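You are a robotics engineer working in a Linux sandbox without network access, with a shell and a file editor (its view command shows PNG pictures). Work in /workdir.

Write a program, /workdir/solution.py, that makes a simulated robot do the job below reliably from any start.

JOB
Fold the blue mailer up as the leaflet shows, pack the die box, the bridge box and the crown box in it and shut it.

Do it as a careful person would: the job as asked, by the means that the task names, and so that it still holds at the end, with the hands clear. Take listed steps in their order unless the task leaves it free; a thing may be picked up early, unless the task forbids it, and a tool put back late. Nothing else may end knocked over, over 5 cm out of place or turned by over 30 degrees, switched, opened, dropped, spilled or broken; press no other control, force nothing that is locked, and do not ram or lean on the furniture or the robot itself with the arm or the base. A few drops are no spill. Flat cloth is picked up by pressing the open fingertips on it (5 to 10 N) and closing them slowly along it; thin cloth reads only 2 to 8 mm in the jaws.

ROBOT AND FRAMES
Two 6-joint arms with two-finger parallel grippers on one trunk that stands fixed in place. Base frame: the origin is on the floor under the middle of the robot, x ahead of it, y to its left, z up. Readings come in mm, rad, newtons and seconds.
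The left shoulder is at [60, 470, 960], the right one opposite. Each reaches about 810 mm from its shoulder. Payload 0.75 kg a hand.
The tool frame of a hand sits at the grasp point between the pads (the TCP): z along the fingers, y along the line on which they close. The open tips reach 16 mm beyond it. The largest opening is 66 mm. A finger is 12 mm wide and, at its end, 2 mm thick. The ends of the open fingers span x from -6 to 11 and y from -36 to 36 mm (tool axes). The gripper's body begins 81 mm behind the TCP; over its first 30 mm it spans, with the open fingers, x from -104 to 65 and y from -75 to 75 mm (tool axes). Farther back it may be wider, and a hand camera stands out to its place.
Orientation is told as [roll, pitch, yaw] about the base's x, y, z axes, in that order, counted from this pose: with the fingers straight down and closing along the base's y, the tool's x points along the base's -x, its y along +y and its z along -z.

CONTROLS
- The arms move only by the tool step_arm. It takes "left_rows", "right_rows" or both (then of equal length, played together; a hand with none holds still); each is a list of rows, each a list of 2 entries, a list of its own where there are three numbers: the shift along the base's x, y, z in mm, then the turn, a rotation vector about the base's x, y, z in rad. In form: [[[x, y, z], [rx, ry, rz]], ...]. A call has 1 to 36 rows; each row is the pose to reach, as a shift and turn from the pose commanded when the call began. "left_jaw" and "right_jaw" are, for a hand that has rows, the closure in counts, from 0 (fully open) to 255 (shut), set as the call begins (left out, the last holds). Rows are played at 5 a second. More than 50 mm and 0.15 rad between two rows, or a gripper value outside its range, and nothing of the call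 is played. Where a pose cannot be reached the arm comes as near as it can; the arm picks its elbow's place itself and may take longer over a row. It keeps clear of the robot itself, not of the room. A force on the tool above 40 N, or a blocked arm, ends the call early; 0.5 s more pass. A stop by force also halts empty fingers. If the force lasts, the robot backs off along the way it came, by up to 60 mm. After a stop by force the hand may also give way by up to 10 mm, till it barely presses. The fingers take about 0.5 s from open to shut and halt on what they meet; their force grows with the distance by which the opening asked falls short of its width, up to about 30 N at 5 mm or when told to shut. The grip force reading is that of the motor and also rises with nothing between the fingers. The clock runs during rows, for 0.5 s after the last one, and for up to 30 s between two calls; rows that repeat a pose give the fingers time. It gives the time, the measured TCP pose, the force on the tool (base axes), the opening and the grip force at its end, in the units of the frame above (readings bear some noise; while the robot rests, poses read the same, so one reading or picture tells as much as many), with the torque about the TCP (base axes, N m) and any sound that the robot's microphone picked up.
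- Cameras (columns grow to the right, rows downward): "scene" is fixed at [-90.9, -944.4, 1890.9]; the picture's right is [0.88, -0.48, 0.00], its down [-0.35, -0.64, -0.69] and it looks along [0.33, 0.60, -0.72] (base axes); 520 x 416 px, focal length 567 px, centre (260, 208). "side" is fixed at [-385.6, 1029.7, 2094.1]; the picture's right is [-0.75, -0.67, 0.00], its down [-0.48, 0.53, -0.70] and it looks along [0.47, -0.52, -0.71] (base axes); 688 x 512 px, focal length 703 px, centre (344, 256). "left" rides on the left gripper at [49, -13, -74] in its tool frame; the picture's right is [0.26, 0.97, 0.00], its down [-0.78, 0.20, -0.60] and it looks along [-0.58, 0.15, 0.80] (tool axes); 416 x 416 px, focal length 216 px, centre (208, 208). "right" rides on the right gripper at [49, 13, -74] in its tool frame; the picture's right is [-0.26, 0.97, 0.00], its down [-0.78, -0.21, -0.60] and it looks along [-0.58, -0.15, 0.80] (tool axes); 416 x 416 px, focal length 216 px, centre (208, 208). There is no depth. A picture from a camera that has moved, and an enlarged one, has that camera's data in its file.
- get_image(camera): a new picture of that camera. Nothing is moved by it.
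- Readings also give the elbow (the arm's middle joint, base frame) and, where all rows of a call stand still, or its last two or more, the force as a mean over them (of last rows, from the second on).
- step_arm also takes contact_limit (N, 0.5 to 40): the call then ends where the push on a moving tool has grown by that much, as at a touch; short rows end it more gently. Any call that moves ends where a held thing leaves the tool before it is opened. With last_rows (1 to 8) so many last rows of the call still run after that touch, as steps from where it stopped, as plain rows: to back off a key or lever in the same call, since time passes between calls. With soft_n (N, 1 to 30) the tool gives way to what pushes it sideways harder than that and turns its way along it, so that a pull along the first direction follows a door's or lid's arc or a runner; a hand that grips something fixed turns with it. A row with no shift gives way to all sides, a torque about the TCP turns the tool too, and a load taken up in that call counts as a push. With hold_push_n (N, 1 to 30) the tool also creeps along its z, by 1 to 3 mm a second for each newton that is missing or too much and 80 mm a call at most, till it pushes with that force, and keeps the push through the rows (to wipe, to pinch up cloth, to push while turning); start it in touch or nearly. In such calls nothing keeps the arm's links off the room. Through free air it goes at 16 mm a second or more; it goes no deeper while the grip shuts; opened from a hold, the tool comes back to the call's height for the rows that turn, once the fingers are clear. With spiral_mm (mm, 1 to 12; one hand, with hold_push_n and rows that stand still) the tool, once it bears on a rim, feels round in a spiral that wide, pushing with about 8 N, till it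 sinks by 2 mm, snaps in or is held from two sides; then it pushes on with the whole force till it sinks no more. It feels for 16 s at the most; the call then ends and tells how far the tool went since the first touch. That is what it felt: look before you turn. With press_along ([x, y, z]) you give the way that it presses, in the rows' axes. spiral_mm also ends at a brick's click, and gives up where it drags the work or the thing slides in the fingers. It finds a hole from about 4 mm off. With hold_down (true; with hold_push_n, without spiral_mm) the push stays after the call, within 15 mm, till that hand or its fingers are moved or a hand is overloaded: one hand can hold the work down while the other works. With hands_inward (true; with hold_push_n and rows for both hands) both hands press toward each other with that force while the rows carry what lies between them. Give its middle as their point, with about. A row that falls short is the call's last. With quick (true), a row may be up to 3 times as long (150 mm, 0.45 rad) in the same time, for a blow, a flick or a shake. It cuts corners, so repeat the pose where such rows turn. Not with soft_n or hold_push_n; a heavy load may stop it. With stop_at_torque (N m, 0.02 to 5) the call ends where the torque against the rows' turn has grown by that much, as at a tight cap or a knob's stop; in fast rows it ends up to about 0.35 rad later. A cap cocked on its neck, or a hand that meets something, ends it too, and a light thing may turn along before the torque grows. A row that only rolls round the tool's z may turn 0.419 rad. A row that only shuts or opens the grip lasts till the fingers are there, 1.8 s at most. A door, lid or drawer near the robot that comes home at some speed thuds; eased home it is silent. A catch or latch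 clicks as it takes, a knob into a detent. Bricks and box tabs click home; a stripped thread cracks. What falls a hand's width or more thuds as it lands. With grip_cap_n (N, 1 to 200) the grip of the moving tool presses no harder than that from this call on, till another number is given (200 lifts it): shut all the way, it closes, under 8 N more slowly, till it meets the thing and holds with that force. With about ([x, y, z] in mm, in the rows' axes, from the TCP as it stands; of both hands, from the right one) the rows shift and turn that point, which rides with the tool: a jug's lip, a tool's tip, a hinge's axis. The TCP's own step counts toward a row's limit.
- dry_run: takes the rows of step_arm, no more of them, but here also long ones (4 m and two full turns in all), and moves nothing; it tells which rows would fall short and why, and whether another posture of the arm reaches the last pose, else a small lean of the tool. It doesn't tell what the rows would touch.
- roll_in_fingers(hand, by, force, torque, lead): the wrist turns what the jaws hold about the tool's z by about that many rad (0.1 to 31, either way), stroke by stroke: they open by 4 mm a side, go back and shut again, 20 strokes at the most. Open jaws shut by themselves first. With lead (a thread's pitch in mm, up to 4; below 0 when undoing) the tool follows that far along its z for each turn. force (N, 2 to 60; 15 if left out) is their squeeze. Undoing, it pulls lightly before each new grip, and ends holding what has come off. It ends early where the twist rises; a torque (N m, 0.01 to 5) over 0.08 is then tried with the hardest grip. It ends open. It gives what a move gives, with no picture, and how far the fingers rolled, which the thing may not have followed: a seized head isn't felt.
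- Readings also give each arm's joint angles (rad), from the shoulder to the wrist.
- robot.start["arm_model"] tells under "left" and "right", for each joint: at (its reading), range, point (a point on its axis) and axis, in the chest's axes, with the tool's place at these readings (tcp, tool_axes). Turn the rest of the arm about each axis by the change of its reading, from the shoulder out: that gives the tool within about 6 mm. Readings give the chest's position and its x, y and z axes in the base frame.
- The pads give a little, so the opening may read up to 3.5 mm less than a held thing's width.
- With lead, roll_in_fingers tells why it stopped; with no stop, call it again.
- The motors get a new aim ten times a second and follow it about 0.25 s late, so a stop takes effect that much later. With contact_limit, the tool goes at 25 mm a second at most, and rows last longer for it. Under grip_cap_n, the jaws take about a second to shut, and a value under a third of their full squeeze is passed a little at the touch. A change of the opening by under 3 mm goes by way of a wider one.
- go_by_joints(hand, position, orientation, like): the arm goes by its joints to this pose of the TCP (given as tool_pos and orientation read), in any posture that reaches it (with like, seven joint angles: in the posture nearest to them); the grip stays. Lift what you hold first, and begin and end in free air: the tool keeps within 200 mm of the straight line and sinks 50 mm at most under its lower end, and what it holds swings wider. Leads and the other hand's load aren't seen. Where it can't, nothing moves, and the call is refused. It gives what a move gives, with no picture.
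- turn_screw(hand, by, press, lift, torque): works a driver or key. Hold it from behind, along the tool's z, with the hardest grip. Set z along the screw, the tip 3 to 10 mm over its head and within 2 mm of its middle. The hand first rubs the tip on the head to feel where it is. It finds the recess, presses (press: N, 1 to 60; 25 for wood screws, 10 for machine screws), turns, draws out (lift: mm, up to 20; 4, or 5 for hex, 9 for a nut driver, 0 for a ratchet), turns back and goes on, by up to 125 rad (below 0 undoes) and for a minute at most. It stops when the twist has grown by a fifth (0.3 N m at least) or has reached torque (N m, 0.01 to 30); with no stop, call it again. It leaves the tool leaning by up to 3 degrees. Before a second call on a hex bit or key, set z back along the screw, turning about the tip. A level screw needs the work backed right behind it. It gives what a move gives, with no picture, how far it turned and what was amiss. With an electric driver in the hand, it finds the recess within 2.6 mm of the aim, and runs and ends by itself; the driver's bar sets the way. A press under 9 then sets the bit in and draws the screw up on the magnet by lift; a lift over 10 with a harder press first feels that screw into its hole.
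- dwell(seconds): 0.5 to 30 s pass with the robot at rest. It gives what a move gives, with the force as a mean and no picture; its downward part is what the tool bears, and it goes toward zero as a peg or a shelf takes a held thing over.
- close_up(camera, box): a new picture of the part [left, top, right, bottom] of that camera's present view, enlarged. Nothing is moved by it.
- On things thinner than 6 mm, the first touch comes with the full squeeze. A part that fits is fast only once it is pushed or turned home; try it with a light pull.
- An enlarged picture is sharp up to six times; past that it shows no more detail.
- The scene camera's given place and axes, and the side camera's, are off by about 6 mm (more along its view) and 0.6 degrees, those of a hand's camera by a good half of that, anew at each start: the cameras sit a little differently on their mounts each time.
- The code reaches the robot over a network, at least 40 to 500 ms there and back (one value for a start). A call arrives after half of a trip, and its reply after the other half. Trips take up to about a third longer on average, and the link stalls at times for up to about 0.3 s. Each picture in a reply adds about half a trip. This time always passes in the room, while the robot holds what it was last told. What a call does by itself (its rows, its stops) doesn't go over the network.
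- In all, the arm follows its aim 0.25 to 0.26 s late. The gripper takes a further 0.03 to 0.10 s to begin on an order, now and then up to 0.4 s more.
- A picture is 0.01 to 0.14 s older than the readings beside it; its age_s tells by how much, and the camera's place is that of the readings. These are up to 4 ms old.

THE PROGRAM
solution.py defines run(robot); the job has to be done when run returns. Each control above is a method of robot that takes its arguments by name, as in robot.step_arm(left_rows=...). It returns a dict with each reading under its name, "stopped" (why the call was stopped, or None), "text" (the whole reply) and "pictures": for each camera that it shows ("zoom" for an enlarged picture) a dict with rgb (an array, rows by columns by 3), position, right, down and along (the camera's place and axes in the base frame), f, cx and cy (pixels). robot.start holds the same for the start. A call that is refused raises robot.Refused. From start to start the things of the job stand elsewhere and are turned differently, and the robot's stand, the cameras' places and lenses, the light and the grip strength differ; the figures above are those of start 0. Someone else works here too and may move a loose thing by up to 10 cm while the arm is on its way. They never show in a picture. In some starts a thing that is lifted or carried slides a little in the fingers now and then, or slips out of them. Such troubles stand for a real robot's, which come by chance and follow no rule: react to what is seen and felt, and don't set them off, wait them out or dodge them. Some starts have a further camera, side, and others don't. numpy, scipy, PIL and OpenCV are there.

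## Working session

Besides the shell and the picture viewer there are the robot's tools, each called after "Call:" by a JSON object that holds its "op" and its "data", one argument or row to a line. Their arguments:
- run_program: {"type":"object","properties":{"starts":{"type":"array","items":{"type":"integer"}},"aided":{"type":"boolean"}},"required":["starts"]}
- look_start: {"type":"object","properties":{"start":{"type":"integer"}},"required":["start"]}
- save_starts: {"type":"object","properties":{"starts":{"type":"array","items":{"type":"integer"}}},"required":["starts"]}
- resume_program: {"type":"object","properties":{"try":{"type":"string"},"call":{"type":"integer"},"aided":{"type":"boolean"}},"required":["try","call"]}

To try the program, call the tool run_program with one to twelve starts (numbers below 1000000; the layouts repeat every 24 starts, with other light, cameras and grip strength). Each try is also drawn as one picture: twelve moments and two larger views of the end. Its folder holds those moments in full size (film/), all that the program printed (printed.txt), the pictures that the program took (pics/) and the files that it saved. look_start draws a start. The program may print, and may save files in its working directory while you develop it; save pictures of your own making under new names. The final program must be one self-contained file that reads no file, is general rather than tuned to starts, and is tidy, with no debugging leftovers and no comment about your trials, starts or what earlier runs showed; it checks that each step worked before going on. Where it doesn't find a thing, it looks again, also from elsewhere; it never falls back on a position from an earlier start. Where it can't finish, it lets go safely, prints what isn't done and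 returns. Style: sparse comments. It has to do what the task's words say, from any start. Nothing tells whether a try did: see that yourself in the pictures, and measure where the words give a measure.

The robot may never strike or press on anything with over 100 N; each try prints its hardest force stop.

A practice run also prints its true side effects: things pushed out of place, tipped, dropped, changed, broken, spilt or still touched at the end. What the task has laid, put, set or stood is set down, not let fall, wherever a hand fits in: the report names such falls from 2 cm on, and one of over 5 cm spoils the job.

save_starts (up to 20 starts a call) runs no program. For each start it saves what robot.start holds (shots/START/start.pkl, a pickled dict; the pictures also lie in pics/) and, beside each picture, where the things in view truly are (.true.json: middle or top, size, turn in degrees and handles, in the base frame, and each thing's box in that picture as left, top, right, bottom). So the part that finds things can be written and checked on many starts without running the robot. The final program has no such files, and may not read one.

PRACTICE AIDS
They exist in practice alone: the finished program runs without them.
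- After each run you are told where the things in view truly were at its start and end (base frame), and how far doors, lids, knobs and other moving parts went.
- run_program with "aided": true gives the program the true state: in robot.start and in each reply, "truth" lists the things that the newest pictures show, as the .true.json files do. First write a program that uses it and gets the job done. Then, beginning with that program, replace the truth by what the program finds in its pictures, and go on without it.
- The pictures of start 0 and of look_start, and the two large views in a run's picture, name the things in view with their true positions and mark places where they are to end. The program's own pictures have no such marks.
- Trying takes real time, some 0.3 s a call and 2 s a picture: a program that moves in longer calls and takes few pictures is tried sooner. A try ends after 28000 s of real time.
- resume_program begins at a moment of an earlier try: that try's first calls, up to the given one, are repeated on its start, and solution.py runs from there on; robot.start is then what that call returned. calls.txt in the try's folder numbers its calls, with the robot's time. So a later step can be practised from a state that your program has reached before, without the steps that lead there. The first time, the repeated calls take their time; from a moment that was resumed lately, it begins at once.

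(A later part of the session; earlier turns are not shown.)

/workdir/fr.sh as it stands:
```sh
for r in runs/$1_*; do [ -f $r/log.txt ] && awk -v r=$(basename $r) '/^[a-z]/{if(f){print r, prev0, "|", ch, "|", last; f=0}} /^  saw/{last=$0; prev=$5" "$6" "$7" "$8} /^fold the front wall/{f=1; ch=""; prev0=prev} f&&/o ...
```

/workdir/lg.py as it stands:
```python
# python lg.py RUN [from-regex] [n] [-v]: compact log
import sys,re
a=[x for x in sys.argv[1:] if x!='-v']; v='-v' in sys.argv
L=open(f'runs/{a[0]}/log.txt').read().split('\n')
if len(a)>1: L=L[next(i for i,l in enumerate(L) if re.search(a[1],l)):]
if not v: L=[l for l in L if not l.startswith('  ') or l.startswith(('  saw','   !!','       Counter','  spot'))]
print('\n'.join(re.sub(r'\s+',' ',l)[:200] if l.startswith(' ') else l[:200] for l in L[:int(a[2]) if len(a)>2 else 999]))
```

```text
truly, at the start (base frame, mm): blue mailer middle [359.0, 93.0, 741.0], turned -118.0 degrees; die box middle [530.0, -238.0, 755.0], turned -118.0 degrees; blue mailer inside top [363.0, 91.0, 743.0], turned -118.0 degrees; bridge box middle [460.0, -191.0, 754.0], turned -124.0 degrees; crown box middle [393.0, -147.0, 754.0], turned -130.0 degrees; blue mailer right outer wall middle [303.0, -14.0, 741.0], turned to -0.0 degrees (shut 90.0, open 0.0); blue mailer front wall middle [281.0, 134.0, 741.0], turned to 0.0 degrees (shut 90.0, open 0.0); blue mailer back wall middle [438.0, 51.0, 741.0], turned to -0.0 degrees (shut 90.0, open 0.0); blue mailer right front ear middle [230.0, 37.0, 741.0], turned to -0.0 degrees (shut 90.0, open 0.0); blue mailer right back ear middle [385.0, -46.0, 741.0], turned to 0.0 degrees (shut 90.0, open 0.0); blue mailer right wall top middle [286.0, -46.0, 741.0], turned to 0.0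 degrees (shut 90.0, open 0.0); dispatch board middle [464.0, -194.0, 742.0], turned -124.0 degrees; blue mailer left outer wall middle [416.0, 200.0, 741.0], turned to -0.0 degrees (shut 90.0, open 0.0); blue mailer right inner wall middle [269.0, -77.0, 741.0], turned to 0.0 degrees (shut 90.0, open 0.0); blue mailer left front ear middle [334.0, 231.0, 741.0], turned to -0.0 degrees (shut 90.0, open 0.0); blue mailer left back ear middle [488.0, 149.0, 741.0], turned to 0.0 degrees (shut 90.0, open 0.0)
truly, at the end (base frame, mm): blue mailer middle [351.0, 117.0, 741.0], turned -83.0 degrees; die box middle [362.0, 154.0, 753.0], turned 94.0 degrees; blue mailer inside top [355.0, 118.0, 743.0], turned -83.0 degrees; bridge box middle [325.0, 84.0, 752.0], turned -84.0 degrees; crown box middle [378.0, 91.0, 752.0], turned -83.0 degrees; folded teal shirt middle [479.0, 593.0, 769.0], turned -89.0 degrees; folded teal shirt middle [486.0, 596.0, 749.0], turned -91.0 degrees; dispatch board middle [460.0, -216.0, 742.0], turned -114.0 degrees; blue mailer left wall top middle [340.0, 202.0, 807.0], turned to 85.8 degrees (shut 90.0, open 0.0); blue mailer left back ear middle [375.0, 206.0, 775.0], turned to 89.4 degrees (shut 90.0, open 0.0); blue mailer left outer wall middle [340.0, 205.0, 774.0], turned to 89.5 degrees (shut 90.0, open 0.0); blue mailer left inner wall middle [341.0, 198.0, 775.0], turned to 93.6 degrees (shut 90.0, open 0.0); blue mailer left lid wing middle [351.0, 194.0, 780.0], turned to 92.4 degrees (shut 90.0, open 0.0); blue mailer left front ear middle [306.0, 198.0, 775.0], turned to 89.4 degrees (shut 90.0, open 0.0)
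truly, parts that move: blue mailer right outer wall turns from 90 (shut) to 0 (open) degrees: -0 at the start, -1.9 to 90.4 on the way, 89.5 at the end; blue mailer front wall turns from 90 (shut) to 0 (open) degrees: 0 at the start, 0 to 89 on the way, 84.1 at the end; blue mailer back wall turns from 90 (shut) to 0 (open) degrees: -0 at the start, -0.2 to 88.9 on the way, 84.1 at the end; blue mailer right front ear turns from 90 (shut) to 0 (open) degrees: -0 at the start, -134.9 to 163.1 on the way, 89.4 at the end; blue mailer right back ear turns from 90 (shut) to 0 (open) degrees: 0 at the start, -0.2 to 169.7 on the way, 89.4 at the end; blue mailer right wall top turns from 90 (shut) to 0 (open) degrees: 0 at the start, -0.3 to 90.3 on the way, 90 at the end; blue mailer left outer wall turns from 90 (shut) to 0 (open) degrees: -0 at the start, -0.2 to 90.5 on the way, 89.5 at the end; blue mailer right inner wall turns from 90 (shut) to 0 (open) degrees: 0 at the start, 0 to 110 on the way, 89.4 at the end
DONE 755 65 {'push the board aside': 2, 'raise the left inner wall': 2, 'let go of the mailer': 4, 'steady the mailer from the left': 2, 'shut the lid': 3}

start 53: the program ran to its end; ended at 1319 s after 677 calls; force stops 0; side effects: none; picture: runs/118_start53/film.png
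truly, at the start (base frame, mm): blue mailer middle [389.0, 149.0, 741.0], turned -81.0 degrees; die box middle [626.0, -119.0, 755.0], turned -50.0 degrees; blue mailer inside top [393.0, 149.0, 743.0], turned -81.0 degrees; bridge box middle [556.0, -167.0, 754.0], turned -56.0 degrees; crown box middle [490.0, -212.0, 754.0], turned -62.0 degrees; blue mailer right inner wall middle [417.0, -41.0, 741.0], turned to 0.0 degrees (shut 90.0, open 0.0); blue mailer front wall middle [301.0, 136.0, 741.0], turned to 0.0 degrees (shut 90.0, open 0.0); blue mailer right wall top middle [412.0, -6.0, 741.0], turned to 0.0 degrees (shut 90.0, open 0.0); blue mailer right front ear middle [318.0, 27.0, 741.0], turned to -0.0 degrees (shut 90.0, open 0.0); blue mailer right outer wall middle [407.0, 29.0, 741.0], turned to -0.0 degrees (shut 90.0, open 0.0); blue mailer left front ear middle [286.0, 245.0, 741.0], turned to -0.0 degrees (shut 90.0, open 0.0); blue mailer left outer wall middle [371.0, 269.0, 741.0], turned to -0.0 degrees (shut 90.0, open 0.0); blue mailer back wall middle [477.0, 162.0, 741.0], turned to -0.0 degrees (shut 90.0, open 0.0); blue mailer left wall top middle [366.0, 304.0, 741.0], turned to 0.0 degrees (shut 90.0, open 0.0); dispatch board middle [560.0, -164.0, 742.0], turned -56.0 degrees; blue mailer right back ear middle [492.0, 53.0, 741.0], turned to 0.0 degrees (shut 90.0, open 0.0)
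truly, at the end (base frame, mm): blue mailer middle [359.0, 130.0, 741.0], turned -84.0 degrees; die box middle [373.0, 167.0, 753.0], turned -84.0 degrees; blue mailer inside top [363.0, 130.0, 743.0], turned -84.0 degrees; bridge box middle [333.0, 95.0, 752.0], turned 96.0 degrees; crown box middle [383.0, 104.0, 752.0], turned 4.0 degrees; folded teal shirt middle [529.0, 643.0, 769.0], turned -89.0 degrees; folded teal shirt middle [536.0, 646.0, 749.0], turned -91.0 degrees; blue mailer left wall top middle [350.0, 215.0, 807.0], turned to 86.7 degrees (shut 90.0, open 0.0); blue mailer left outer wall middle [350.0, 218.0, 774.0], turned to 89.5 degrees (shut 90.0, open 0.0); blue mailer left back ear middle [385.0, 218.0, 775.0], turned to 89.4 degrees (shut 90.0, open 0.0); dispatch board middle [560.0, -164.0, 742.0], turned -56.0 degrees; blue mailer left inner wall middle [351.0, 211.0, 775.0], turned to 92.7 degrees (shut 90.0, open 0.0); blue mailer left front ear middle [316.0, 211.0, 775.0], turned to 89.4 degrees (shut 90.0, open 0.0); blue mailer left lid wing middle [360.0, 206.0, 780.0], turned to 94.2 degrees (shut 90.0, open 0.0); blue mailer lid middle [367.0, 131.0, 804.0], turned to 98.4 degrees (shut 90.0, open 0.0)
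truly, parts that move: blue mailer right inner wall turns from 90 (shut) to 0 (open) degrees: 0 at the start, -0.1 to 110 on the way, 90.2 at the end; blue mailer front wall turns from 90 (shut) to 0 (open) degrees: 0 at the start, 0 to 89 on the way, 84 at the end; blue mailer right wall top turns from 90 (shut) to 0 (open) degrees: 0 at the start, -0.3 to 90.4 on the way, 89.1 at the end; blue mailer right front ear turns from 90 (shut) to 0 (open) degrees: -0 at the start, -134.7 to 157.4 on the way, 89.4 at the end; blue mailer right outer wall turns from 90 (shut) to 0 (open) degrees: -0 at the start, -1.7 to 91.6 on the way, 89.5 at the end; blue mailer left front ear turns from 90 (shut) to 0 (open) degrees: -0 at the start, -1.1 to 157.4 on the way, 89.4 at the end; blue mailer left outer wall turns from 90 (shut) to 0 (open) degrees: -0 at the start, -0.1 to 90.7 on the way, 89.5 at the end; blue mailer back wall turns from 90 (shut) to 0 (open) degrees: -0 at the start, -0.7 to 89.2 on the way, 84 at the end
DONE 674 56 {'raise the left inner wall': 2, 'raise the front wall': 2, 'let go of the mailer': 4, 'steady the mailer from the left': 2}

start 54: the program ran to its end; ended at 1537 s after 939 calls; force stops 0; side effects: none; picture: runs/118_start54/film.png
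truly, at the start (base frame, mm): blue mailer middle [414.0, 211.0, 741.0], turned -67.0 degrees; die box middle [568.0, -33.0, 755.0], turned 41.0 degrees; blue mailer inside top [418.0, 213.0, 743.0], turned -67.0 degrees; bridge box middle [616.0, -103.0, 754.0], turned 34.0 degrees; crown box middle [661.0, -169.0, 754.0], turned 28.0 degrees; blue mailer front wall middle [332.0, 177.0, 741.0], turned to 0.0 degrees (shut 90.0, open 0.0); blue mailer right front ear middle [376.0, 76.0, 741.0], turned to -0.0 degrees (shut 90.0, open 0.0); blue mailer right outer wall middle [461.0, 100.0, 741.0], turned to -0.0 degrees (shut 90.0, open 0.0); blue mailer right wall top middle [475.0, 67.0, 741.0], turned to 0.0 degrees (shut 90.0, open 0.0); blue mailer back wall middle [496.0, 246.0, 741.0], turned to -0.0 degrees (shut 90.0, open 0.0); blue mailer left front ear middle [291.0, 279.0, 741.0], turned to -0.0 degrees (shut 90.0, open 0.0); blue mailer right back ear middle [538.0, 144.0, 741.0], turned to 0.0 degrees (shut 90.0, open 0.0); blue mailer left outer wall middle [367.0, 323.0, 741.0], turned to -0.0 degrees (shut 90.0, open 0.0); blue mailer right inner wall middle [489.0, 34.0, 741.0], turned to 0.0 degrees (shut 90.0, open 0.0); blue mailer left wall top middle [353.0, 356.0, 741.0], turned to 0.0 degrees (shut 90.0, open 0.0); blue mailer left back ear middle [452.0, 347.0, 741.0], turned to 0.0 degrees (shut 90.0, open 0.0)
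truly, at the end (base frame, mm): blue mailer middle [353.0, 118.0, 741.0], turned -81.0 degrees; die box middle [369.0, 163.0, 753.0], turned 94.0 degrees; blue mailer inside top [357.0, 119.0, 743.0], turned -81.0 degrees; bridge box middle [333.0, 86.0, 752.0], turned -82.0 degrees; crown box middle [379.0, 97.0, 752.0], turned 7.0 degrees; folded teal shirt middle [528.0, 643.0, 769.0], turned -89.0 degrees; folded teal shirt middle [535.0, 646.0, 749.0], turned -91.0 degrees; blue mailer left wall top middle [340.0, 202.0, 807.0], turned to 85.6 degrees (shut 90.0, open 0.0); blue mailer left back ear middle [374.0, 208.0, 775.0], turned to 89.4 degrees (shut 90.0, open 0.0); blue mailer left outer wall middle [339.0, 206.0, 774.0], turned to 89.5 degrees (shut 90.0, open 0.0); blue mailer left inner wall middle [340.0, 199.0, 775.0], turned to 93.7 degrees (shut 90.0, open 0.0); blue mailer left lid wing middle [350.0, 195.0, 780.0], turned to 92.6 degrees (shut 90.0, open 0.0); blue mailer left front ear middle [306.0, 197.0, 775.0], turned to 89.4 degrees (shut 90.0, open 0.0); dispatch board middle [612.0, -127.0, 742.0], turned 49.0 degrees
truly, parts that move: blue mailer front wall turns from 90 (shut) to 0 (open) degrees: 0 at the start, 0 to 88.3 on the way, 84.3 at the end; blue mailer right front ear turns from 90 (shut) to 0 (open) degrees: -0 at the start, -134.9 to 159.9 on the way, 89.4 at the end; blue mailer right outer wall turns from 90 (shut) to 0 (open) degrees: -0 at the start, -1.3 to 90.8 on the way, 89.5 at the end; blue mailer right wall top turns from 90 (shut) to 0 (open) degrees: 0 at the start, -0.4 to 91.1 on the way, 90.7 at the end; blue mailer back wall turns from 90 (shut) to 0 (open) degrees: -0 at the start, -0.3 to 89.5 on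 the way, 84.3 at the end; blue mailer left front ear turns from 90 (shut) to 0 (open) degrees: -0 at the start, -1 to 155.9 on the way, 89.4 at the end; blue mailer right back ear turns from 90 (shut) to 0 (open) degrees: 0 at the start, -0.8 to 172 on the way, 89.4 at the end; blue mailer left outer wall turns from 90 (shut) to 0 (open) degrees: -0 at the start, -0.2 to 90.8 on the way, 89.5 at the end
DONE 937 81 {'push the board aside': 4, 'bring the blank into place': 3, 'raise the left inner wall': 2, 'raise the front wall': 2, 'let go of the mailer': 4, 'steady the mailer from the left': 2, 'fold the right back ear': 3, 'sides': 2, 'make room to fold the right back ear': 2, 'pack the die box': 2, 'pack the bridge box': 3, 'packing': 2, 'make room to pack the bridge box': 2, 'shut the lid': 2}

start 41: the program ran to its end; ended at 1167 s after 707 calls; force stops 0; side effects: none; picture: runs/118_start41/film.png
truly, at the start (base frame, mm): blue mailer middle [410.0, 302.0, 741.0], turned -111.0 degrees; die box middle [439.0, -157.0, 755.0], turned 96.0 degrees; blue mailer inside top [414.0, 300.0, 743.0], turned -111.0 degrees; bridge box middle [524.0, -156.0, 754.0], turned 90.0 degrees; crown box middle [604.0, -155.0, 754.0], turned 84.0 degrees; blue mailer right outer wall middle [366.0, 189.0, 741.0], turned to -0.0 degrees (shut 90.0, open 0.0); blue mailer front wall middle [327.0, 334.0, 741.0], turned to 0.0 degrees (shut 90.0, open 0.0); blue mailer right front ear middle [288.0, 231.0, 741.0], turned to -0.0 degrees (shut 90.0, open 0.0); blue mailer right wall top middle [353.0, 156.0, 741.0], turned to 0.0 degrees (shut 90.0, open 0.0); blue mailer back wall middle [493.0, 270.0, 741.0], turned to -0.0 degrees (shut 90.0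, open 0.0); blue mailer right back ear middle [452.0, 168.0, 741.0], turned to 0.0 degrees (shut 90.0, open 0.0); blue mailer right inner wall middle [340.0, 123.0, 741.0], turned to 0.0 degrees (shut 90.0, open 0.0); blue mailer left front ear middle [368.0, 436.0, 741.0], turned to -0.0 degrees (shut 90.0, open 0.0); blue mailer left outer wall middle [454.0, 415.0, 741.0], turned to -0.0 degrees (shut 90.0, open 0.0); blue mailer left back ear middle [531.0, 373.0, 741.0], turned to 0.0 degrees (shut 90.0, open 0.0); dispatch board middle [519.0, -156.0, 742.0], turned 90.0 degrees
truly, at the end (base frame, mm): blue mailer middle [365.0, 131.0, 741.0], turned -84.0 degrees; die box middle [376.0, 173.0, 753.0], turned -85.0 degrees; blue mailer inside top [369.0, 131.0, 743.0], turned -84.0 degrees; bridge box middle [342.0, 98.0, 752.0], turned 95.0 degrees; crown box middle [388.0, 110.0, 752.0], turned 95.0 degrees; folded teal shirt middle [529.0, 693.0, 769.0], turned -89.0 degrees; folded teal shirt middle [536.0, 696.0, 749.0], turned -91.0 degrees; dispatch board middle [519.0, -172.0, 742.0], turned 91.0 degrees; blue mailer left wall top middle [356.0, 216.0, 807.0], turned to 86.9 degrees (shut 90.0, open 0.0); blue mailer left outer wall middle [356.0, 219.0, 774.0], turned to 89.5 degrees (shut 90.0, open 0.0); blue mailer left back ear middle [391.0, 219.0, 775.0], turned to 89.4 degrees (shut 90.0, open 0.0); blue mailer left inner wall middle [356.0, 212.0, 775.0], turned to 92.5 degrees (shut 90.0, open 0.0); blue mailer left front ear middle [321.0, 212.0, 775.0], turned to 89.4 degrees (shut 90.0, open 0.0); blue mailer left lid wing middle [366.0, 207.0, 780.0], turned to 92.7 degrees (shut 90.0, open 0.0); blue mailer lid middle [374.0, 132.0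, 804.0], turned to 98.5 degrees (shut 90.0, open 0.0)
truly, parts that move: blue mailer right outer wall turns from 90 (shut) to 0 (open) degrees: -0 at the start, -2.1 to 91 on the way, 89.5 at the end; blue mailer front wall turns from 90 (shut) to 0 (open) degrees: 0 at the start, 0 to 88.7 on the way, 83.9 at the end; blue mailer right front ear turns from 90 (shut) to 0 (open) degrees: -0 at the start, -134.6 to 162.7 on the way, 89.4 at the end; blue mailer right wall top turns from 90 (shut) to 0 (open) degrees: 0 at the start, -0.5 to 90.9 on the way, 88 at the end; blue mailer back wall turns from 90 (shut) to 0 (open) degrees: -0 at the start, -0.3 to 88.8 on the way, 83.9 at the end; blue mailer right back ear turns from 90 (shut) to 0 (open) degrees: 0 at the start, -0.3 to 168 on the way, 89.4 at the end; blue mailer right inner wall turns from 90 (shut) to 0 (open) degrees: 0 at the start, 0 to 109.5 on the way, 91.4 at the end; blue mailer left front ear turns from 90 (shut) to 0 (open) degrees: -0 at the start, -0 to 156.5 on the way, 89.4 at the end
solution.py:307: RuntimeWarning: divide by zero encountered in divide
  drop = (blue[:, 2:-4] - blue[:, 4:-2]) / (np.maximum(blue[:, 1:-5], blue[:, 5:-1]) + 10)
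DONE 704 56 {'bring the blank into place': 2, 'raise the left inner wall': 2, 'raise the front wall': 2, 'let go of the mailer': 4, 'steady the mailer from the left': 2}
```

```bash
cd /workdir; bash fr.sh 118; python lg.py 118_start51 'pack the die' 24 -v | cut -c1-200; python lg.py 118_start51 'push the board' 30 -v | cut -c1-200
```

```text
26 [411.7 144.5] 8.9| z[0.26, 0.0, -0.97][ 100. -115. 5.3] z[0.4, 0.66, -0.64] |  [412.9 145.2] 8.5  fr=70(68)
27 [422.1 147.5] 4.8| z[0.26, -0.0, -0.97][ 100. -115. 5.] z[0.33, 0.63, -0.71] |  [435.1 148.2] 4.6  fr=32(21) ba=-0(6)
27 [412.7 152.4] 7.8| z[0.17, -0.0, -0.98][ 40. -140. 5.] z[0.1, 0.7, -0.71] |  [418.9 154.2] 6.1  fr=79(69) ba=0(6)
29 [412.2 153.1] 7.8| z[0.26, 0.0, -0.97][ 100. -115. 5.] z[0.35, 0.61, -0.71] |  [421.7 153.6] 7.3  fr=27(22) ba=-0(7)
29 [421.7 153.6] 7.3| z[0.26, 0.0, -0.97][ 100. -115. 5.3] z[0.38, 0.67, -0.64] |  [428.7 154.8] 7.1  fr=29(23) ba=-0(8)
29 [428.7 154.8] 7.1| z[0.26, 0.0, -0.97][ 100. -115. 5.] z[0.35, 0.61, -0.71] |  [427.6 155.2] 7.5  fr=13(11) ba=4
29 [429.6 153.1] 4.7| z[0.25, -0.17, -0.95][ 40. -140. 4.] z[0.05, 0.5, -0.87] |  [436.3 153.2] 2.0  fr=72(69) ba=0(6)
30 [410.9 150.9] 3.6| z[0.26, -0.0, -0.97][ 100. -115. 4.7] z[0.28, 0.58, -0.77] |  [418.5 154.3] 2.1  fr=65(62)
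36 [414.7 155.2] 4.5| z[0.26, 0.0, -0.97][ 100. -115. 5.] z[0.31, 0.63, -0.71] |  [420.8 156.9] 2.7  fr=30(24) ba=-0(4)
36 [420.8 156.9] 2.7| z[0.26, 0.0, -0.97][ 100. -115. 5.] z[0.3, 0.64, -0.71] |  [420.8 156.1] 2.9  fr=32(24) ba=-1(6)
36 [420.8 156.1] 2.9| z[0.26, 0.0, -0.97][ 100. -115. 5.] z[0.3, 0.64, -0.71] |  [421. 154.3] 3.2  fr=32(24) ba=-1(7)
36 [421. 154.3] 3.2| z[0.26, 0.0, -0.97][ 100. -115. 5.] z[0.3, 0.64, -0.71] |  [420.8 153.5] 3.5  fr=33(24) ba=-1(7)
36 [420.8 153.5] 3.5| z[0.26, 0.0, -0.97][ 100. -115. 5.] z[0.31, 0.64, -0.71] |  [421. 152.8] 3.7  fr=33(24) ba=-1(8)
36 [421. 152.8] 3.7| z[0.26, 0.0, -0.97][ 100. -115. 5.] z[0.31, 0.64, -0.71] |  [421. 152.3] 3.9  fr=40(24) ba=-1(8)
36 [421. 152.3] 3.9| z[0.26, 0.0, -0.97][ 100. -115. 5.] z[0.31, 0.63, -0.71] |  [420.3 151.7] 4.1  fr=40(24) ba=-1(8)
36 [420.3 151.7] 4.1| z[0.26, 0.0, -0.97][ 100. -115. 5.] z[0.31, 0.63, -0.71] |  [420.9 151.2] 4.3  fr=40(24) ba=-1(8)
39 [410.3 149.8] 6.1| z[0.26, 0.0, -0.97][ 100. -115. 5.] z[0.33, 0.62, -0.71] |  [412.2 152. ] 5.5  fr=70(68)
41 [410.2 150.9] 6.2| z[0.26, 0.0, -0.97][ 100. -115. 5.] z[0.33, 0.62, -0.71] |  [415.4 151. ] 5.5  fr=67(65)
43 [412.3 148.6] 10.2| z[0.26, -0.0, -0.97][ 100. -115. 5.3] z[0.41, 0.65, -0.64] |  [416.3 148.2] 9.9  fr=62
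48 [426.5 148.7] 8.0| z[0.42, 0.0, -0.91][ 40. -120. 5.3] z[0.11, 0.76, -0.64] |  [427.5 149.1] 7.7  fr=71
51 [406.1 148.1] 3.7| z[0.17, -0.0, -0.98][ 100. -115. 5.] z[0.3, 0.64, -0.71] |  [408.9 150.1] 3.2  fr=71(68)
53 [413.7 149.7] 3.7| z[0.26, -0.0, -0.97][ 100. -115. 4.7] z[0.28, 0.58, -0.77] |  [417.2 150.2] 3.0  fr=70
54 [409.2 149.1] 7.5| z[0.17, -0.17, -0.97][ 100. -115. 4.7] z[0.31, 0.56, -0.77] |  [411.5 149.5] 6.6  fr=71
pack the die box
 spot die box [648. -69. 745.] 122 e[ 1. -1.] -1 z755.0 tilt0
 grasp (-12, -36, 0) seat (28, 12) slant 14
 gripped #556 at[ 265.7 -166.9 10.9] e[ 0.7 -1.6 0.4] F[-2. -1. 3.] w53.5 [364.0, 62.0, 741.0] 
could not pack the die box: the grasp missed the die box
 saw z33 #562 t862 [364.4 60.5] 7.5 e[ 0.4 -1.5 0.5] -0.5 0.62 ri=95(91)
pack the die box
 spot die box [659.6 -64.9 745. ] 124 e[ 2.6 -2.9] 0 z755.0 tilt0
could not pack the die box: the die box is out of reach
 saw z34 #573 t884 [364.4 60.9] 7.5 e[ 0.4 -1.1 0.5] -0.5 0.62 ri=95(91)
make room to pack the die box
 saw z35 #587 t901 [373.6 58.9] 8.7 e[ 0.6 -1.1 0.5] -0.3 0.62
pack the die box
could not pack the die box: the die box is out of reach
 saw z36 #592 t908 [374. 59.3] 8.8 e[ 1. -0.7 0.5] -0.2 0.65 ri=95(91)
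make room to pack the die box
 saw z37 #605 t925 [358.4 57.1] 9.1 e[-0.6 -0.9 0.5] -0.9 0.56
pack the die box
could not pack the die box: the die box is out of reach
 saw z38 #610 t931 [359. 58.1] 9.1 e[-0. 0.1 0.5] -0.9 0.65 ri=95(91)
make room to pack the die box
 saw z39 #623 t948 [367.2 48.3] 8.8 e[ 0.2 -0.7 0.5] -1.2 0.59
pack the die box
could not pack the die box: the die box is out of reach
push the board aside
 push #44 at[-127.4 -348.7 -0.2] e[ 1.4 -3.3 0.4] F[15. 4. -4.] w0.0 [546.0, -67.0, 742.0] -105.0
 push #48 at[-122. -376.5 0.9] e[-0.3 -1.9 1.4] F[-9. -0. 5.] w0.0 [560.0, -76.0, 742.0] -102.0
 push right 120j (-35-49j) from [518.4 -57.5] 73.0 expect [559.2 -81.9] 84.0
 spot board [549.4 -76.7 740. ] 79 e[-10.6 -0.7] 1 z742.0 tilt0
 saw z1 #59 t75 [401.8 324.4] 22.9 e[ 2.8 -0.6 0.5] -1.1 0.87
push the board aside
 resync right [1.8 0.8 1.6 0. ]
 push #66 at[ 52.7 -506.7 4.8] e[0.8 0.2 2.9] F[-16. -4. 5.] w0.1 [558.0, -63.0, 742.0] -98.0
 push #71 at[ 67. -488.9 3.7] e[0.7 4.1 1.9] F[2. 2. 5.] w0.1 [559.0, -49.0, 742.0] -92.0
 push right (-42.5-100j) (39-8j) from [549.4 -76.7] 79.0 expect [554.4 -59.7] 91.0
 spot board [549.2 -52.3 740. ] 90 e[-9.8 -3.3] 2 z742.0 tilt0
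 saw z2 #82 t104 [401.8 324.1] 22.8 e[ 2.8 -0.9 0.5] -1.2 0.88
push the board aside
 resync right [1. 0.3 0.9 0.2]
 push #92 at[ 35.7 -463.7 3.5] e[ 1.3 -0.9 2.4] F[-18. -6. 4.] w0.2 [558.0, -42.0, 742.0] -89.0
 push right (-42.5-60j) (9-4j) from [549.2 -52.3] 90.0 expect [551.3 -46.2] 93.0
 spot board [549.2 -45.7 740. ] 92 e[-8.8 -3.7] 1 z742.0 tilt0
 saw z3 #103 t131 [401.9 324.3] 22.9 e[ 2.9 -0.7 0.5] -1.1 0.88
push the board aside
 resync right [1.4 0.1 1.4 0.2]
 push #114 at[ -57. -366. 1.1] e[ 1.7 -3.2 0.8] F[-1. 1. 5.] w0.0 [569.0, -67.0, 742.0] -79.0
 push #118 at[ -68.8 -397. 1.9] e[ 1.7 -3.1 1.6] F[-11. -3. 6.] w0.0 [575.0, -88.0, 742.0] -70.0
 push #120 at[ -80.8 -424.8 2.9] e[1.5 0.4 2.6] F[13. 6. -3.] w0.0 [577.0, -106.0, 742.0] -63.0
 push right (42.5+60j) (-100+0j) from [549.2 -45.7] 92.0 expect [ 564.6 -113.8] 119.0
 spot board [ 569.7 -113.1 740. ] 119 e[-7.3 -7.1] 2 z742.0 tilt0
 saw z4 #131 t163 [401.9 324.3] 22.9 e[ 2.9 -0.7 0.5] -1.1 0.88
raise the left back ear
 excess 0.2 0
 shut #139 at[ 85.2 109.1 -0.3] e[ 1.2 -1. -0.6] F[-0. -1. 24.] w54.9 [399.0, 326.0, 742.0] 0.1
```

```bash
cd /workdir && cat src/board.py; python lg.py 118_start43 'push the board back' 50 -v | cut -c1-180
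```

```text
# ---------------------------------------------------------------- the board
# Places on the table are complex numbers here.
def flat(p):
    return p[..., 0] + 1j * p[..., 1]


def level(z):
    return np.array([z.real, z.imag, 0])


def _pushes(spread=95.0):
    """How the board goes before a fingertip that sticks to its edge, in its own axes and for ever longer ways.

    Gives the point touched, the edge's inward normal, the fingertip's way, and the board's shift and turn."""
    edges = [(normal * (1j * offset - depth), normal, normal * np.exp(1j * np.radians(slant)))
             for axis, depth, offsets in ((1, 42.5, range(-100, 101, 20)), (1j, 120, (-24, 0, 24)))
             for normal in (axis, -axis) for offset in offsets for slant in range(-36, 37, 12)]
    point, normal, way = np.array(edges).T
    shift, spin, steps = 0, 0, []
    for length in range(2, 121, 2):
        lever = point * np.exp(1j * spin)
        rate = (lever.conj() * way).imag / (spread ** 2 + abs(lever) ** 2)
        drift = way - 1j * lever * rate
        sticks = abs(np.angle(drift * (normal * np.exp(1j * spin)).conj())) < np.radians(24)
        shift, spin = shift + np.where(sticks, 2 * drift, 1e4), spin + 2 * rate
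        if length % 10 == 0:
            steps.append((point, normal, way * length, shift, spin))
    point, normal, way, shift, spin = np.transpose(steps, (1, 2, 0))[:, abs(steps[0][3]) < 1e3]
    return point, normal, way, shift, spin.real


POINT, NORMAL, WAY, SHIFT, SPIN = _pushes()
RIM = np.r_[[x + 1j * y for x in (-42.5, 42.5) for y in np.linspace(-120, 120, 11)], 120j, -120j]


def clearance(*mailers):
    """A function that tells how far places are from these mailers, seen from above; below zero inside them."""
    free = np.ones((500, 500), np.uint8)
    for m in mailers:
        for R, p, outline in zip(*m.frames(), OUTLINE):
            cv2.fillConvexPoly(free, np.round((p + outline @ R[:, :2].T)[:, :2] / 2 + [0, 250]).astype(np.int32), 0)
    distance = 2 * (cv2.distanceTransform(free, cv2.DIST_L2, 5) - cv2.distanceTransform(1 - free, cv2.DIST_L2, 5))
    return lambda z: distance[np.clip(z.imag / 2 + 250.5, 0, 499).astype(int), np.clip(z.real / 2 + 0.5, 0, 499).astype(int)]


def rim(z, yaw):
    return z[..., None] + np.exp(1j * yaw)[..., None] * RIM


class Mover(Packer):
    def inland(self, z):
        """How far places are from the table's near and right edges."""
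        return np.minimum(z.real - self.near, z.imag - self.right_edge)

    def can_touch(self, z, normal, overhang):
        """Whether a hand gets to these places without leaning over the board by more than overhang degrees."""
        reached = False
        for arm in self.arms:
            back = flat(arm.shoulder) - z
            lean = np.interp(abs(back), (585, 640, 725), (0, 14, 40))
            reached = reached | (abs(back) < 725) & (lean * (back * normal.conj()).real < overhang * abs(back))
        return reached & (self.inland(z) > 15)

    def routes(self, fault):
        """The first pushes of those series of up to three that best mend this fault of the board's place, best first."""
        board, gap = self.blocks['board'], clearance(self.mailer)
        overhang = 8 if self.riders() else 28

        def room(z, yaw):
            edge = rim(z, yaw)
            leaflet = np.maximum(682 - edge.real, np.minimum(-35 - edge.imag, 770 - edge.real))
            return np.minimum(np.minimum(gap(edge) - 6, leaflet).min(-1), self.inland(z) - 36)

        z, yaw, first, spent = np.array([flat(board.p)]), np.array([board.yaw]), None, np.zeros(1)
        least, found = min(0, room(z, yaw)[0]), []
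        for _ in range(3):
            z, yaw = z[:, None, None], yaw[:, None, None]
            axes = np.exp(1j * yaw)
            touch, z, yaw = z + axes * POINT, z + axes * SHIFT, yaw + SPIN
            good = self.can_touch(touch, axes * NORMAL, overhang) & self.can_touch(touch + axes * WAY, axes * NORMAL, overhang)
            good &= gap(touch) > 22
            good[good] = room(z[good], yaw[good]) >= least
            before, *push = np.nonzero(good := np.logical_and.accumulate(good, -1))
            z, yaw = z[good], yaw[good]
            first = np.column_stack(push) if first is None else first[before]
            spent = spent[before] + 5 + abs(WAY[tuple(push)]) / 30 + 8 * abs(SPIN[tuple(push)])
            cost = spent + fault(z, yaw)
            order = np.argsort(cost)
            found += [(cost[k], tuple(first[k])) for k in order[:400]]
            cells = np.round(np.column_stack([z.real / 20, z.imag / 20, yaw / 0.15])[order])
            kept = order[np.sort(np.unique(cells, axis=0, return_index=True)[1])[:200]]
            z, yaw, first, spent = z[kept], yaw[kept], first[kept], spent[kept]
        return list(dict.fromkeys(push for _, push in sorted(found)))

    def pusher(self, push):
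        """An arm and the poses of its shut hand for this push: before the edge, at it, and at the end."""
        board = self.blocks['board']
        point, normal, way = (board.R @ level(z[push]) for z in (POINT, NORMAL, WAY))
        for dip, arm, aside, roll in itertools.product(range(85, 40, -5), self.arms[::-1], (0, 20, -20), (0, 45, -45, 90, -90)):
            R = pointing(bearing(board.p + point + way / 2 - arm.shoulder) + aside, dip, roll)
            p = board.p + point + sole(R) + 0.5 * UP
            if arm.room([(p, R), (p + way, R)]) < 0.04:
                continue
            while finger_gap(board.top, p, R, 0) < 0.5:
                p = p - normal
            poses = [(p - 9 * normal, R), (p, R), (p + way, R)]
            if not (self.hindrance(arm, poses[:2], 0, ['board'], alone=True, margin=2)
                    or self.hindrance(arm, poses[2:], 0, list(self.blocks), alone=True)):
                return arm, poses

    def push_board(self, _, fault):
        """Slides the board, with what stands on it, by one push."""
        for push in self.routes(fault)[:60]:
            if found := self.pusher(push):
                break
        else:
            raise Trouble('the board cannot be pushed')
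        arm, ((before, R), (touch, _), (end, _)) = found
        board, force = self.blocks['board'], 1.5 * unit(end - touch)
        self.travel(self.other(arm), *self.parking(self.other(arm)), OPEN)
        self.travel(arm, before + 9 * UP, R, 0, 50)
        self.settle(arm)
        self.move({arm: [(before, R, -UP)]}, speed=30)
        self.done.add('board moved')
        for p in np.linspace(touch, end, 2 + int(abs(WAY[push]) / 35))[1:]:
            self.move({arm: [(p, R, force - UP)]}, speed=45)
            self.settle(arm, within=4)
            self.glimpse('push', arm)
        self.move({arm: [(arm.p - 6 * force + 4 * UP, R), self.over(arm, end - 10 * force, R, 70)]}, speed=70)
        self.travel(arm, *self.parking(arm), OPEN)
        print('   push', arm.name, POINT[push], np.round(WAY[push]), 'from', board.p[:2], np.degrees(board.yaw).round(), 'expect', (board.p + board.R @ level(SHIFT[push]))[:2], np.degrees(board.yaw + SPIN[push]).round())
        self.note_board(board.p, board.R @ level(SHIFT[push]), SPIN[push])
        self.follow_board(35 + abs(WAY[push]) / 2)
        return {}

    def riders(self):
        return [box for name, box in self.blocks.items() if name in BOXES and self.blocks['board'].gap(box.p[None]) < 0]

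    def note_board(self, pivot, shift, spin):
        for block in self.riders() + [self.blocks['board']]:
            self.blocks[block.name] = Block(block.name, pivot + shift + turn(spin * UP) @ (block.p - pivot), block.yaw + spin)

    def follow_board(self, radius):
        """Finds the board by the boxes on it, if it can: over the table's edge its outline is lost against the floor."""
        riders, seen = self.riders(), {}
        if len(riders) < 2:
            return self.find('board', self.blocks['board'].p, radius)
        for k, views in enumerate(self.sights(self.blocks['board'].p)):
            seen.update({box: found for box in riders if (found := spot(box.name, views, box.p, radius))})
            if k and len(seen) > 1:
                old, new = (flat(np.array([box.p for box in boxes])) for boxes in (seen, seen.values()))
                spin = np.angle(((new - new.mean()) * (old - old.mean()).conj()).sum())
                self.note_board(level(old.mean()), level(new.mean() - old.mean()), spin)
                self.spotted(self.blocks['board'])
                return self.blocks['board']
        raise Trouble('the boxes on the board were not found')

    def displaced(self, z, yaw):
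        """By how much the board is farther from where it was found than it should end."""
        return np.maximum(0, abs(z - flat(self.home.p)) - 18) + np.maximum(0, np.degrees(abs(yaw - self.home.yaw)) - 10)

    def awkward(self, blanks):
        """A measure of how much the board hinders these blanks, or keeps its boxes from the right hand."""
        board, gap, shoulder = self.blocks['board'], clearance(*blanks), flat(self.right.shoulder)
        seats = [flat((self.blocks[name].p - board.p) @ board.R) for name in BOXES if name in self.blocks]

        def fault(z, yaw):
            total = np.maximum(0, 14 - gap(rim(z, yaw)).min(-1))
            for seat in seats:
                away = (z - shoulder) * np.exp(-1j * yaw) + seat
                wrist = np.hypot(np.maximum(0, abs(away.real) - 15), np.maximum(0, abs(away.imag) - 125))
                total = total + np.maximum(0, wrist - 585) / 2
            return total
        return fault
push the board back
 push #751 at[ 85.2 -223.5 -0.2] e[-1. 1.9 0.4] F[-14. -8. 3.] w0.0 [592.0, -125.0, 742.0] -90.0
 push #753 at[ 103.4 -214.5 -0.9] e[ 0.2 0.1 -0.3] F[-14. -9. 3.] w0.0 [606.0, -122.0, 742.0] -93.0
 push right (24+120j) (24-32j) from [ 583.9 -121.8] 93.0 expect [ 610.7 -115.9] 83.0
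 spot board [ 607. -120.4 740. ] 87 e[1. 1.6] -0 z742.0 tilt0
 saw z44 #762 t1249 [360.3 123.9] 6.2 e[4.3 2.9 0.5] 0.2 0.58 rt=85(89)
push the board back
 push #771 at[ 122.8 -209.9 -1.7] e[-0.8 1.3 -1.1] F[-17. -12. 5.] w0.0 [623.0, -119.0, 742.0] -97.0
 push right (24+120j) (18-24j) from [ 607. -120.4] 87.0 expect [ 627.9 -118. ] 80.0
 spot board [ 624.6 -116.5 740. ] 83 e[1.6 2.5] -0 z742.0 tilt0
 saw z45 #780 t1277 [360.4 123.7] 6.2 e[4.4 2.7 0.5] 0.2 0.59 rt=85(89)
push the board back
 push #792 at[ 144.3 -267.6 -1.1] e[-3.8 7. -0.5] F[1. 4. 4.] w0.2 [622.0, -103.0, 742.0] -104.0
 push #795 at[ 149.3 -255.5 -0.4] e[ 0.6 -0.9 0.1] F[17. 11. -4.] w0.2 [625.0, -95.0, 742.0] -107.0
 resync right [0.5 1.8 0.7 0.3]
 push right (-42.5+80j) (39+8j) from [ 624.6 -116.5] 83.0 expect [626.2 -94.6] 71.0
 spot board [625.8 -92.1 740. ] 73 
 saw z46 #805 t1311 [360.5 123.9] 6.2 e[4.5 2.9 0.5] 0.2 0.59 rt=85(89)
push the board back
 push #811 at[ 220.1 -209.8 3.8] e[ 0.3 -0.2 1.5] F[14. 11. -5.] w0.0 [618.0, -114.0, 742.0] -100.0
 push right (42.5+20j) (-27+12j) from [625.8 -92.1] 73.0 expect [ 610.8 -113.9] 79.0
 spot board [ 618.3 -111.7 740. ] 79 e[0.3 2.3] -1 z742.0 tilt0
 saw z47 #820 t1338 [360.1 124.2] 6.3 e[4.1 3.2 0.5] 0.3 0.58 rt=85(89)
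push the board back
 push #831 at[ 181.9 -270.9 1.1] e[1.1 2.2 1.6] F[-1. -0. -5.] w0.0 [621.0, -93.0, 742.0] -108.0
 push #836 at[ 186.7 -250.5 4. ] e[ 3.8 -0.7 4.5] F[-5. -5. 12.] w0.0 [622.0, -92.0, 742.0] -108.0
 push #841 at[ 192.1 -232.2 4. ] e[ 7.2 -5.7 4.4] F[ -4. -13. 13.] w0.0 [626.0, -85.0, 742.0] -111.0
 push right (-42.5+40j) (68+15j) from [ 618.3 -111.7] 79.0 expect [624.8 -56.8] 62.0
 spot board [624.7 -81.9 740. ] 69 
 saw z48 #850 t1380 [360.3 124. ] 6.3 e[4.3 3. 0.5] 0.3 0.60 rt=85(89)
push the board back
 push #862 at[ 202.6 -233.1 -0.1] e[-0.4 2.3 -0.8] F[19. 12. -6.] w0.1 [635.0, -58.0, 742.0] -117.0
 push right (-42.5+20j) (27+12j) from [624.7 -81.9] 69.0 expect [626.3 -55.4] 63.0
 spot board [635.8 -54.8 740. ] 63 
 saw z49 #871 t1411 [360.3 124.2] 6.2 e[4.3 3.2 0.5] 0.2 0.59 rt=85(89)
push the board back
 resync right [0.4 1.1 0.6 0. ]
 push #882 at[ 216.1 -151.2 3.3] e[ 0.9 -0.8 1.1] F[-10. 18. 8.] w0.0 [629.0, -71.0, 742.0] -112.0
 push #887 at[ 183.5 -179. 3.5] e[-17.5 -14.5 1.3] F[ 7. -16. -3.] w0.0 [620.0, -102.0, 742.0] -100.0
 push left (42.5+60j) (-39+8j) from [635.8 -54.8] 63.0 expect [622.6 -78.2] 74.0
 spot board [621.2 -99.3 740. ] 81 
 saw z50 #896 t1445 [360.2 124.2] 6.2 e[4.2 3.2 0.5] 0.2 0.59 rt=85(89)
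push the board back
 push #908 at[ 197.5 -258.1 -0.6] e[-1.6 2.1 -0.9] F[ 3. 2. -4.] w0.1 [624.0, -73.0, 742.0] -105.0
 resync right [0.6 1.5 0.3 0.4]
 push right (-42.5+20j) (27+12j) from [621.2 -99.3] 81.0 expect [617.3 -73.1] 75.0
 spot board [625.3 -70.2 740. ] 76 
 saw z51 #918 t1477 [360.5 123.9] 6.3 e[4.5 2.9 0.5] 0.3 0.59 rt=85(89)
push the board back
 push #930 at[ 140.1 -215.3 0.1] e[ 5.1 -4.5 0.2] F[16. 11. -5.] w0.0 [626.0, -60.0, 742.0] -110.0
```

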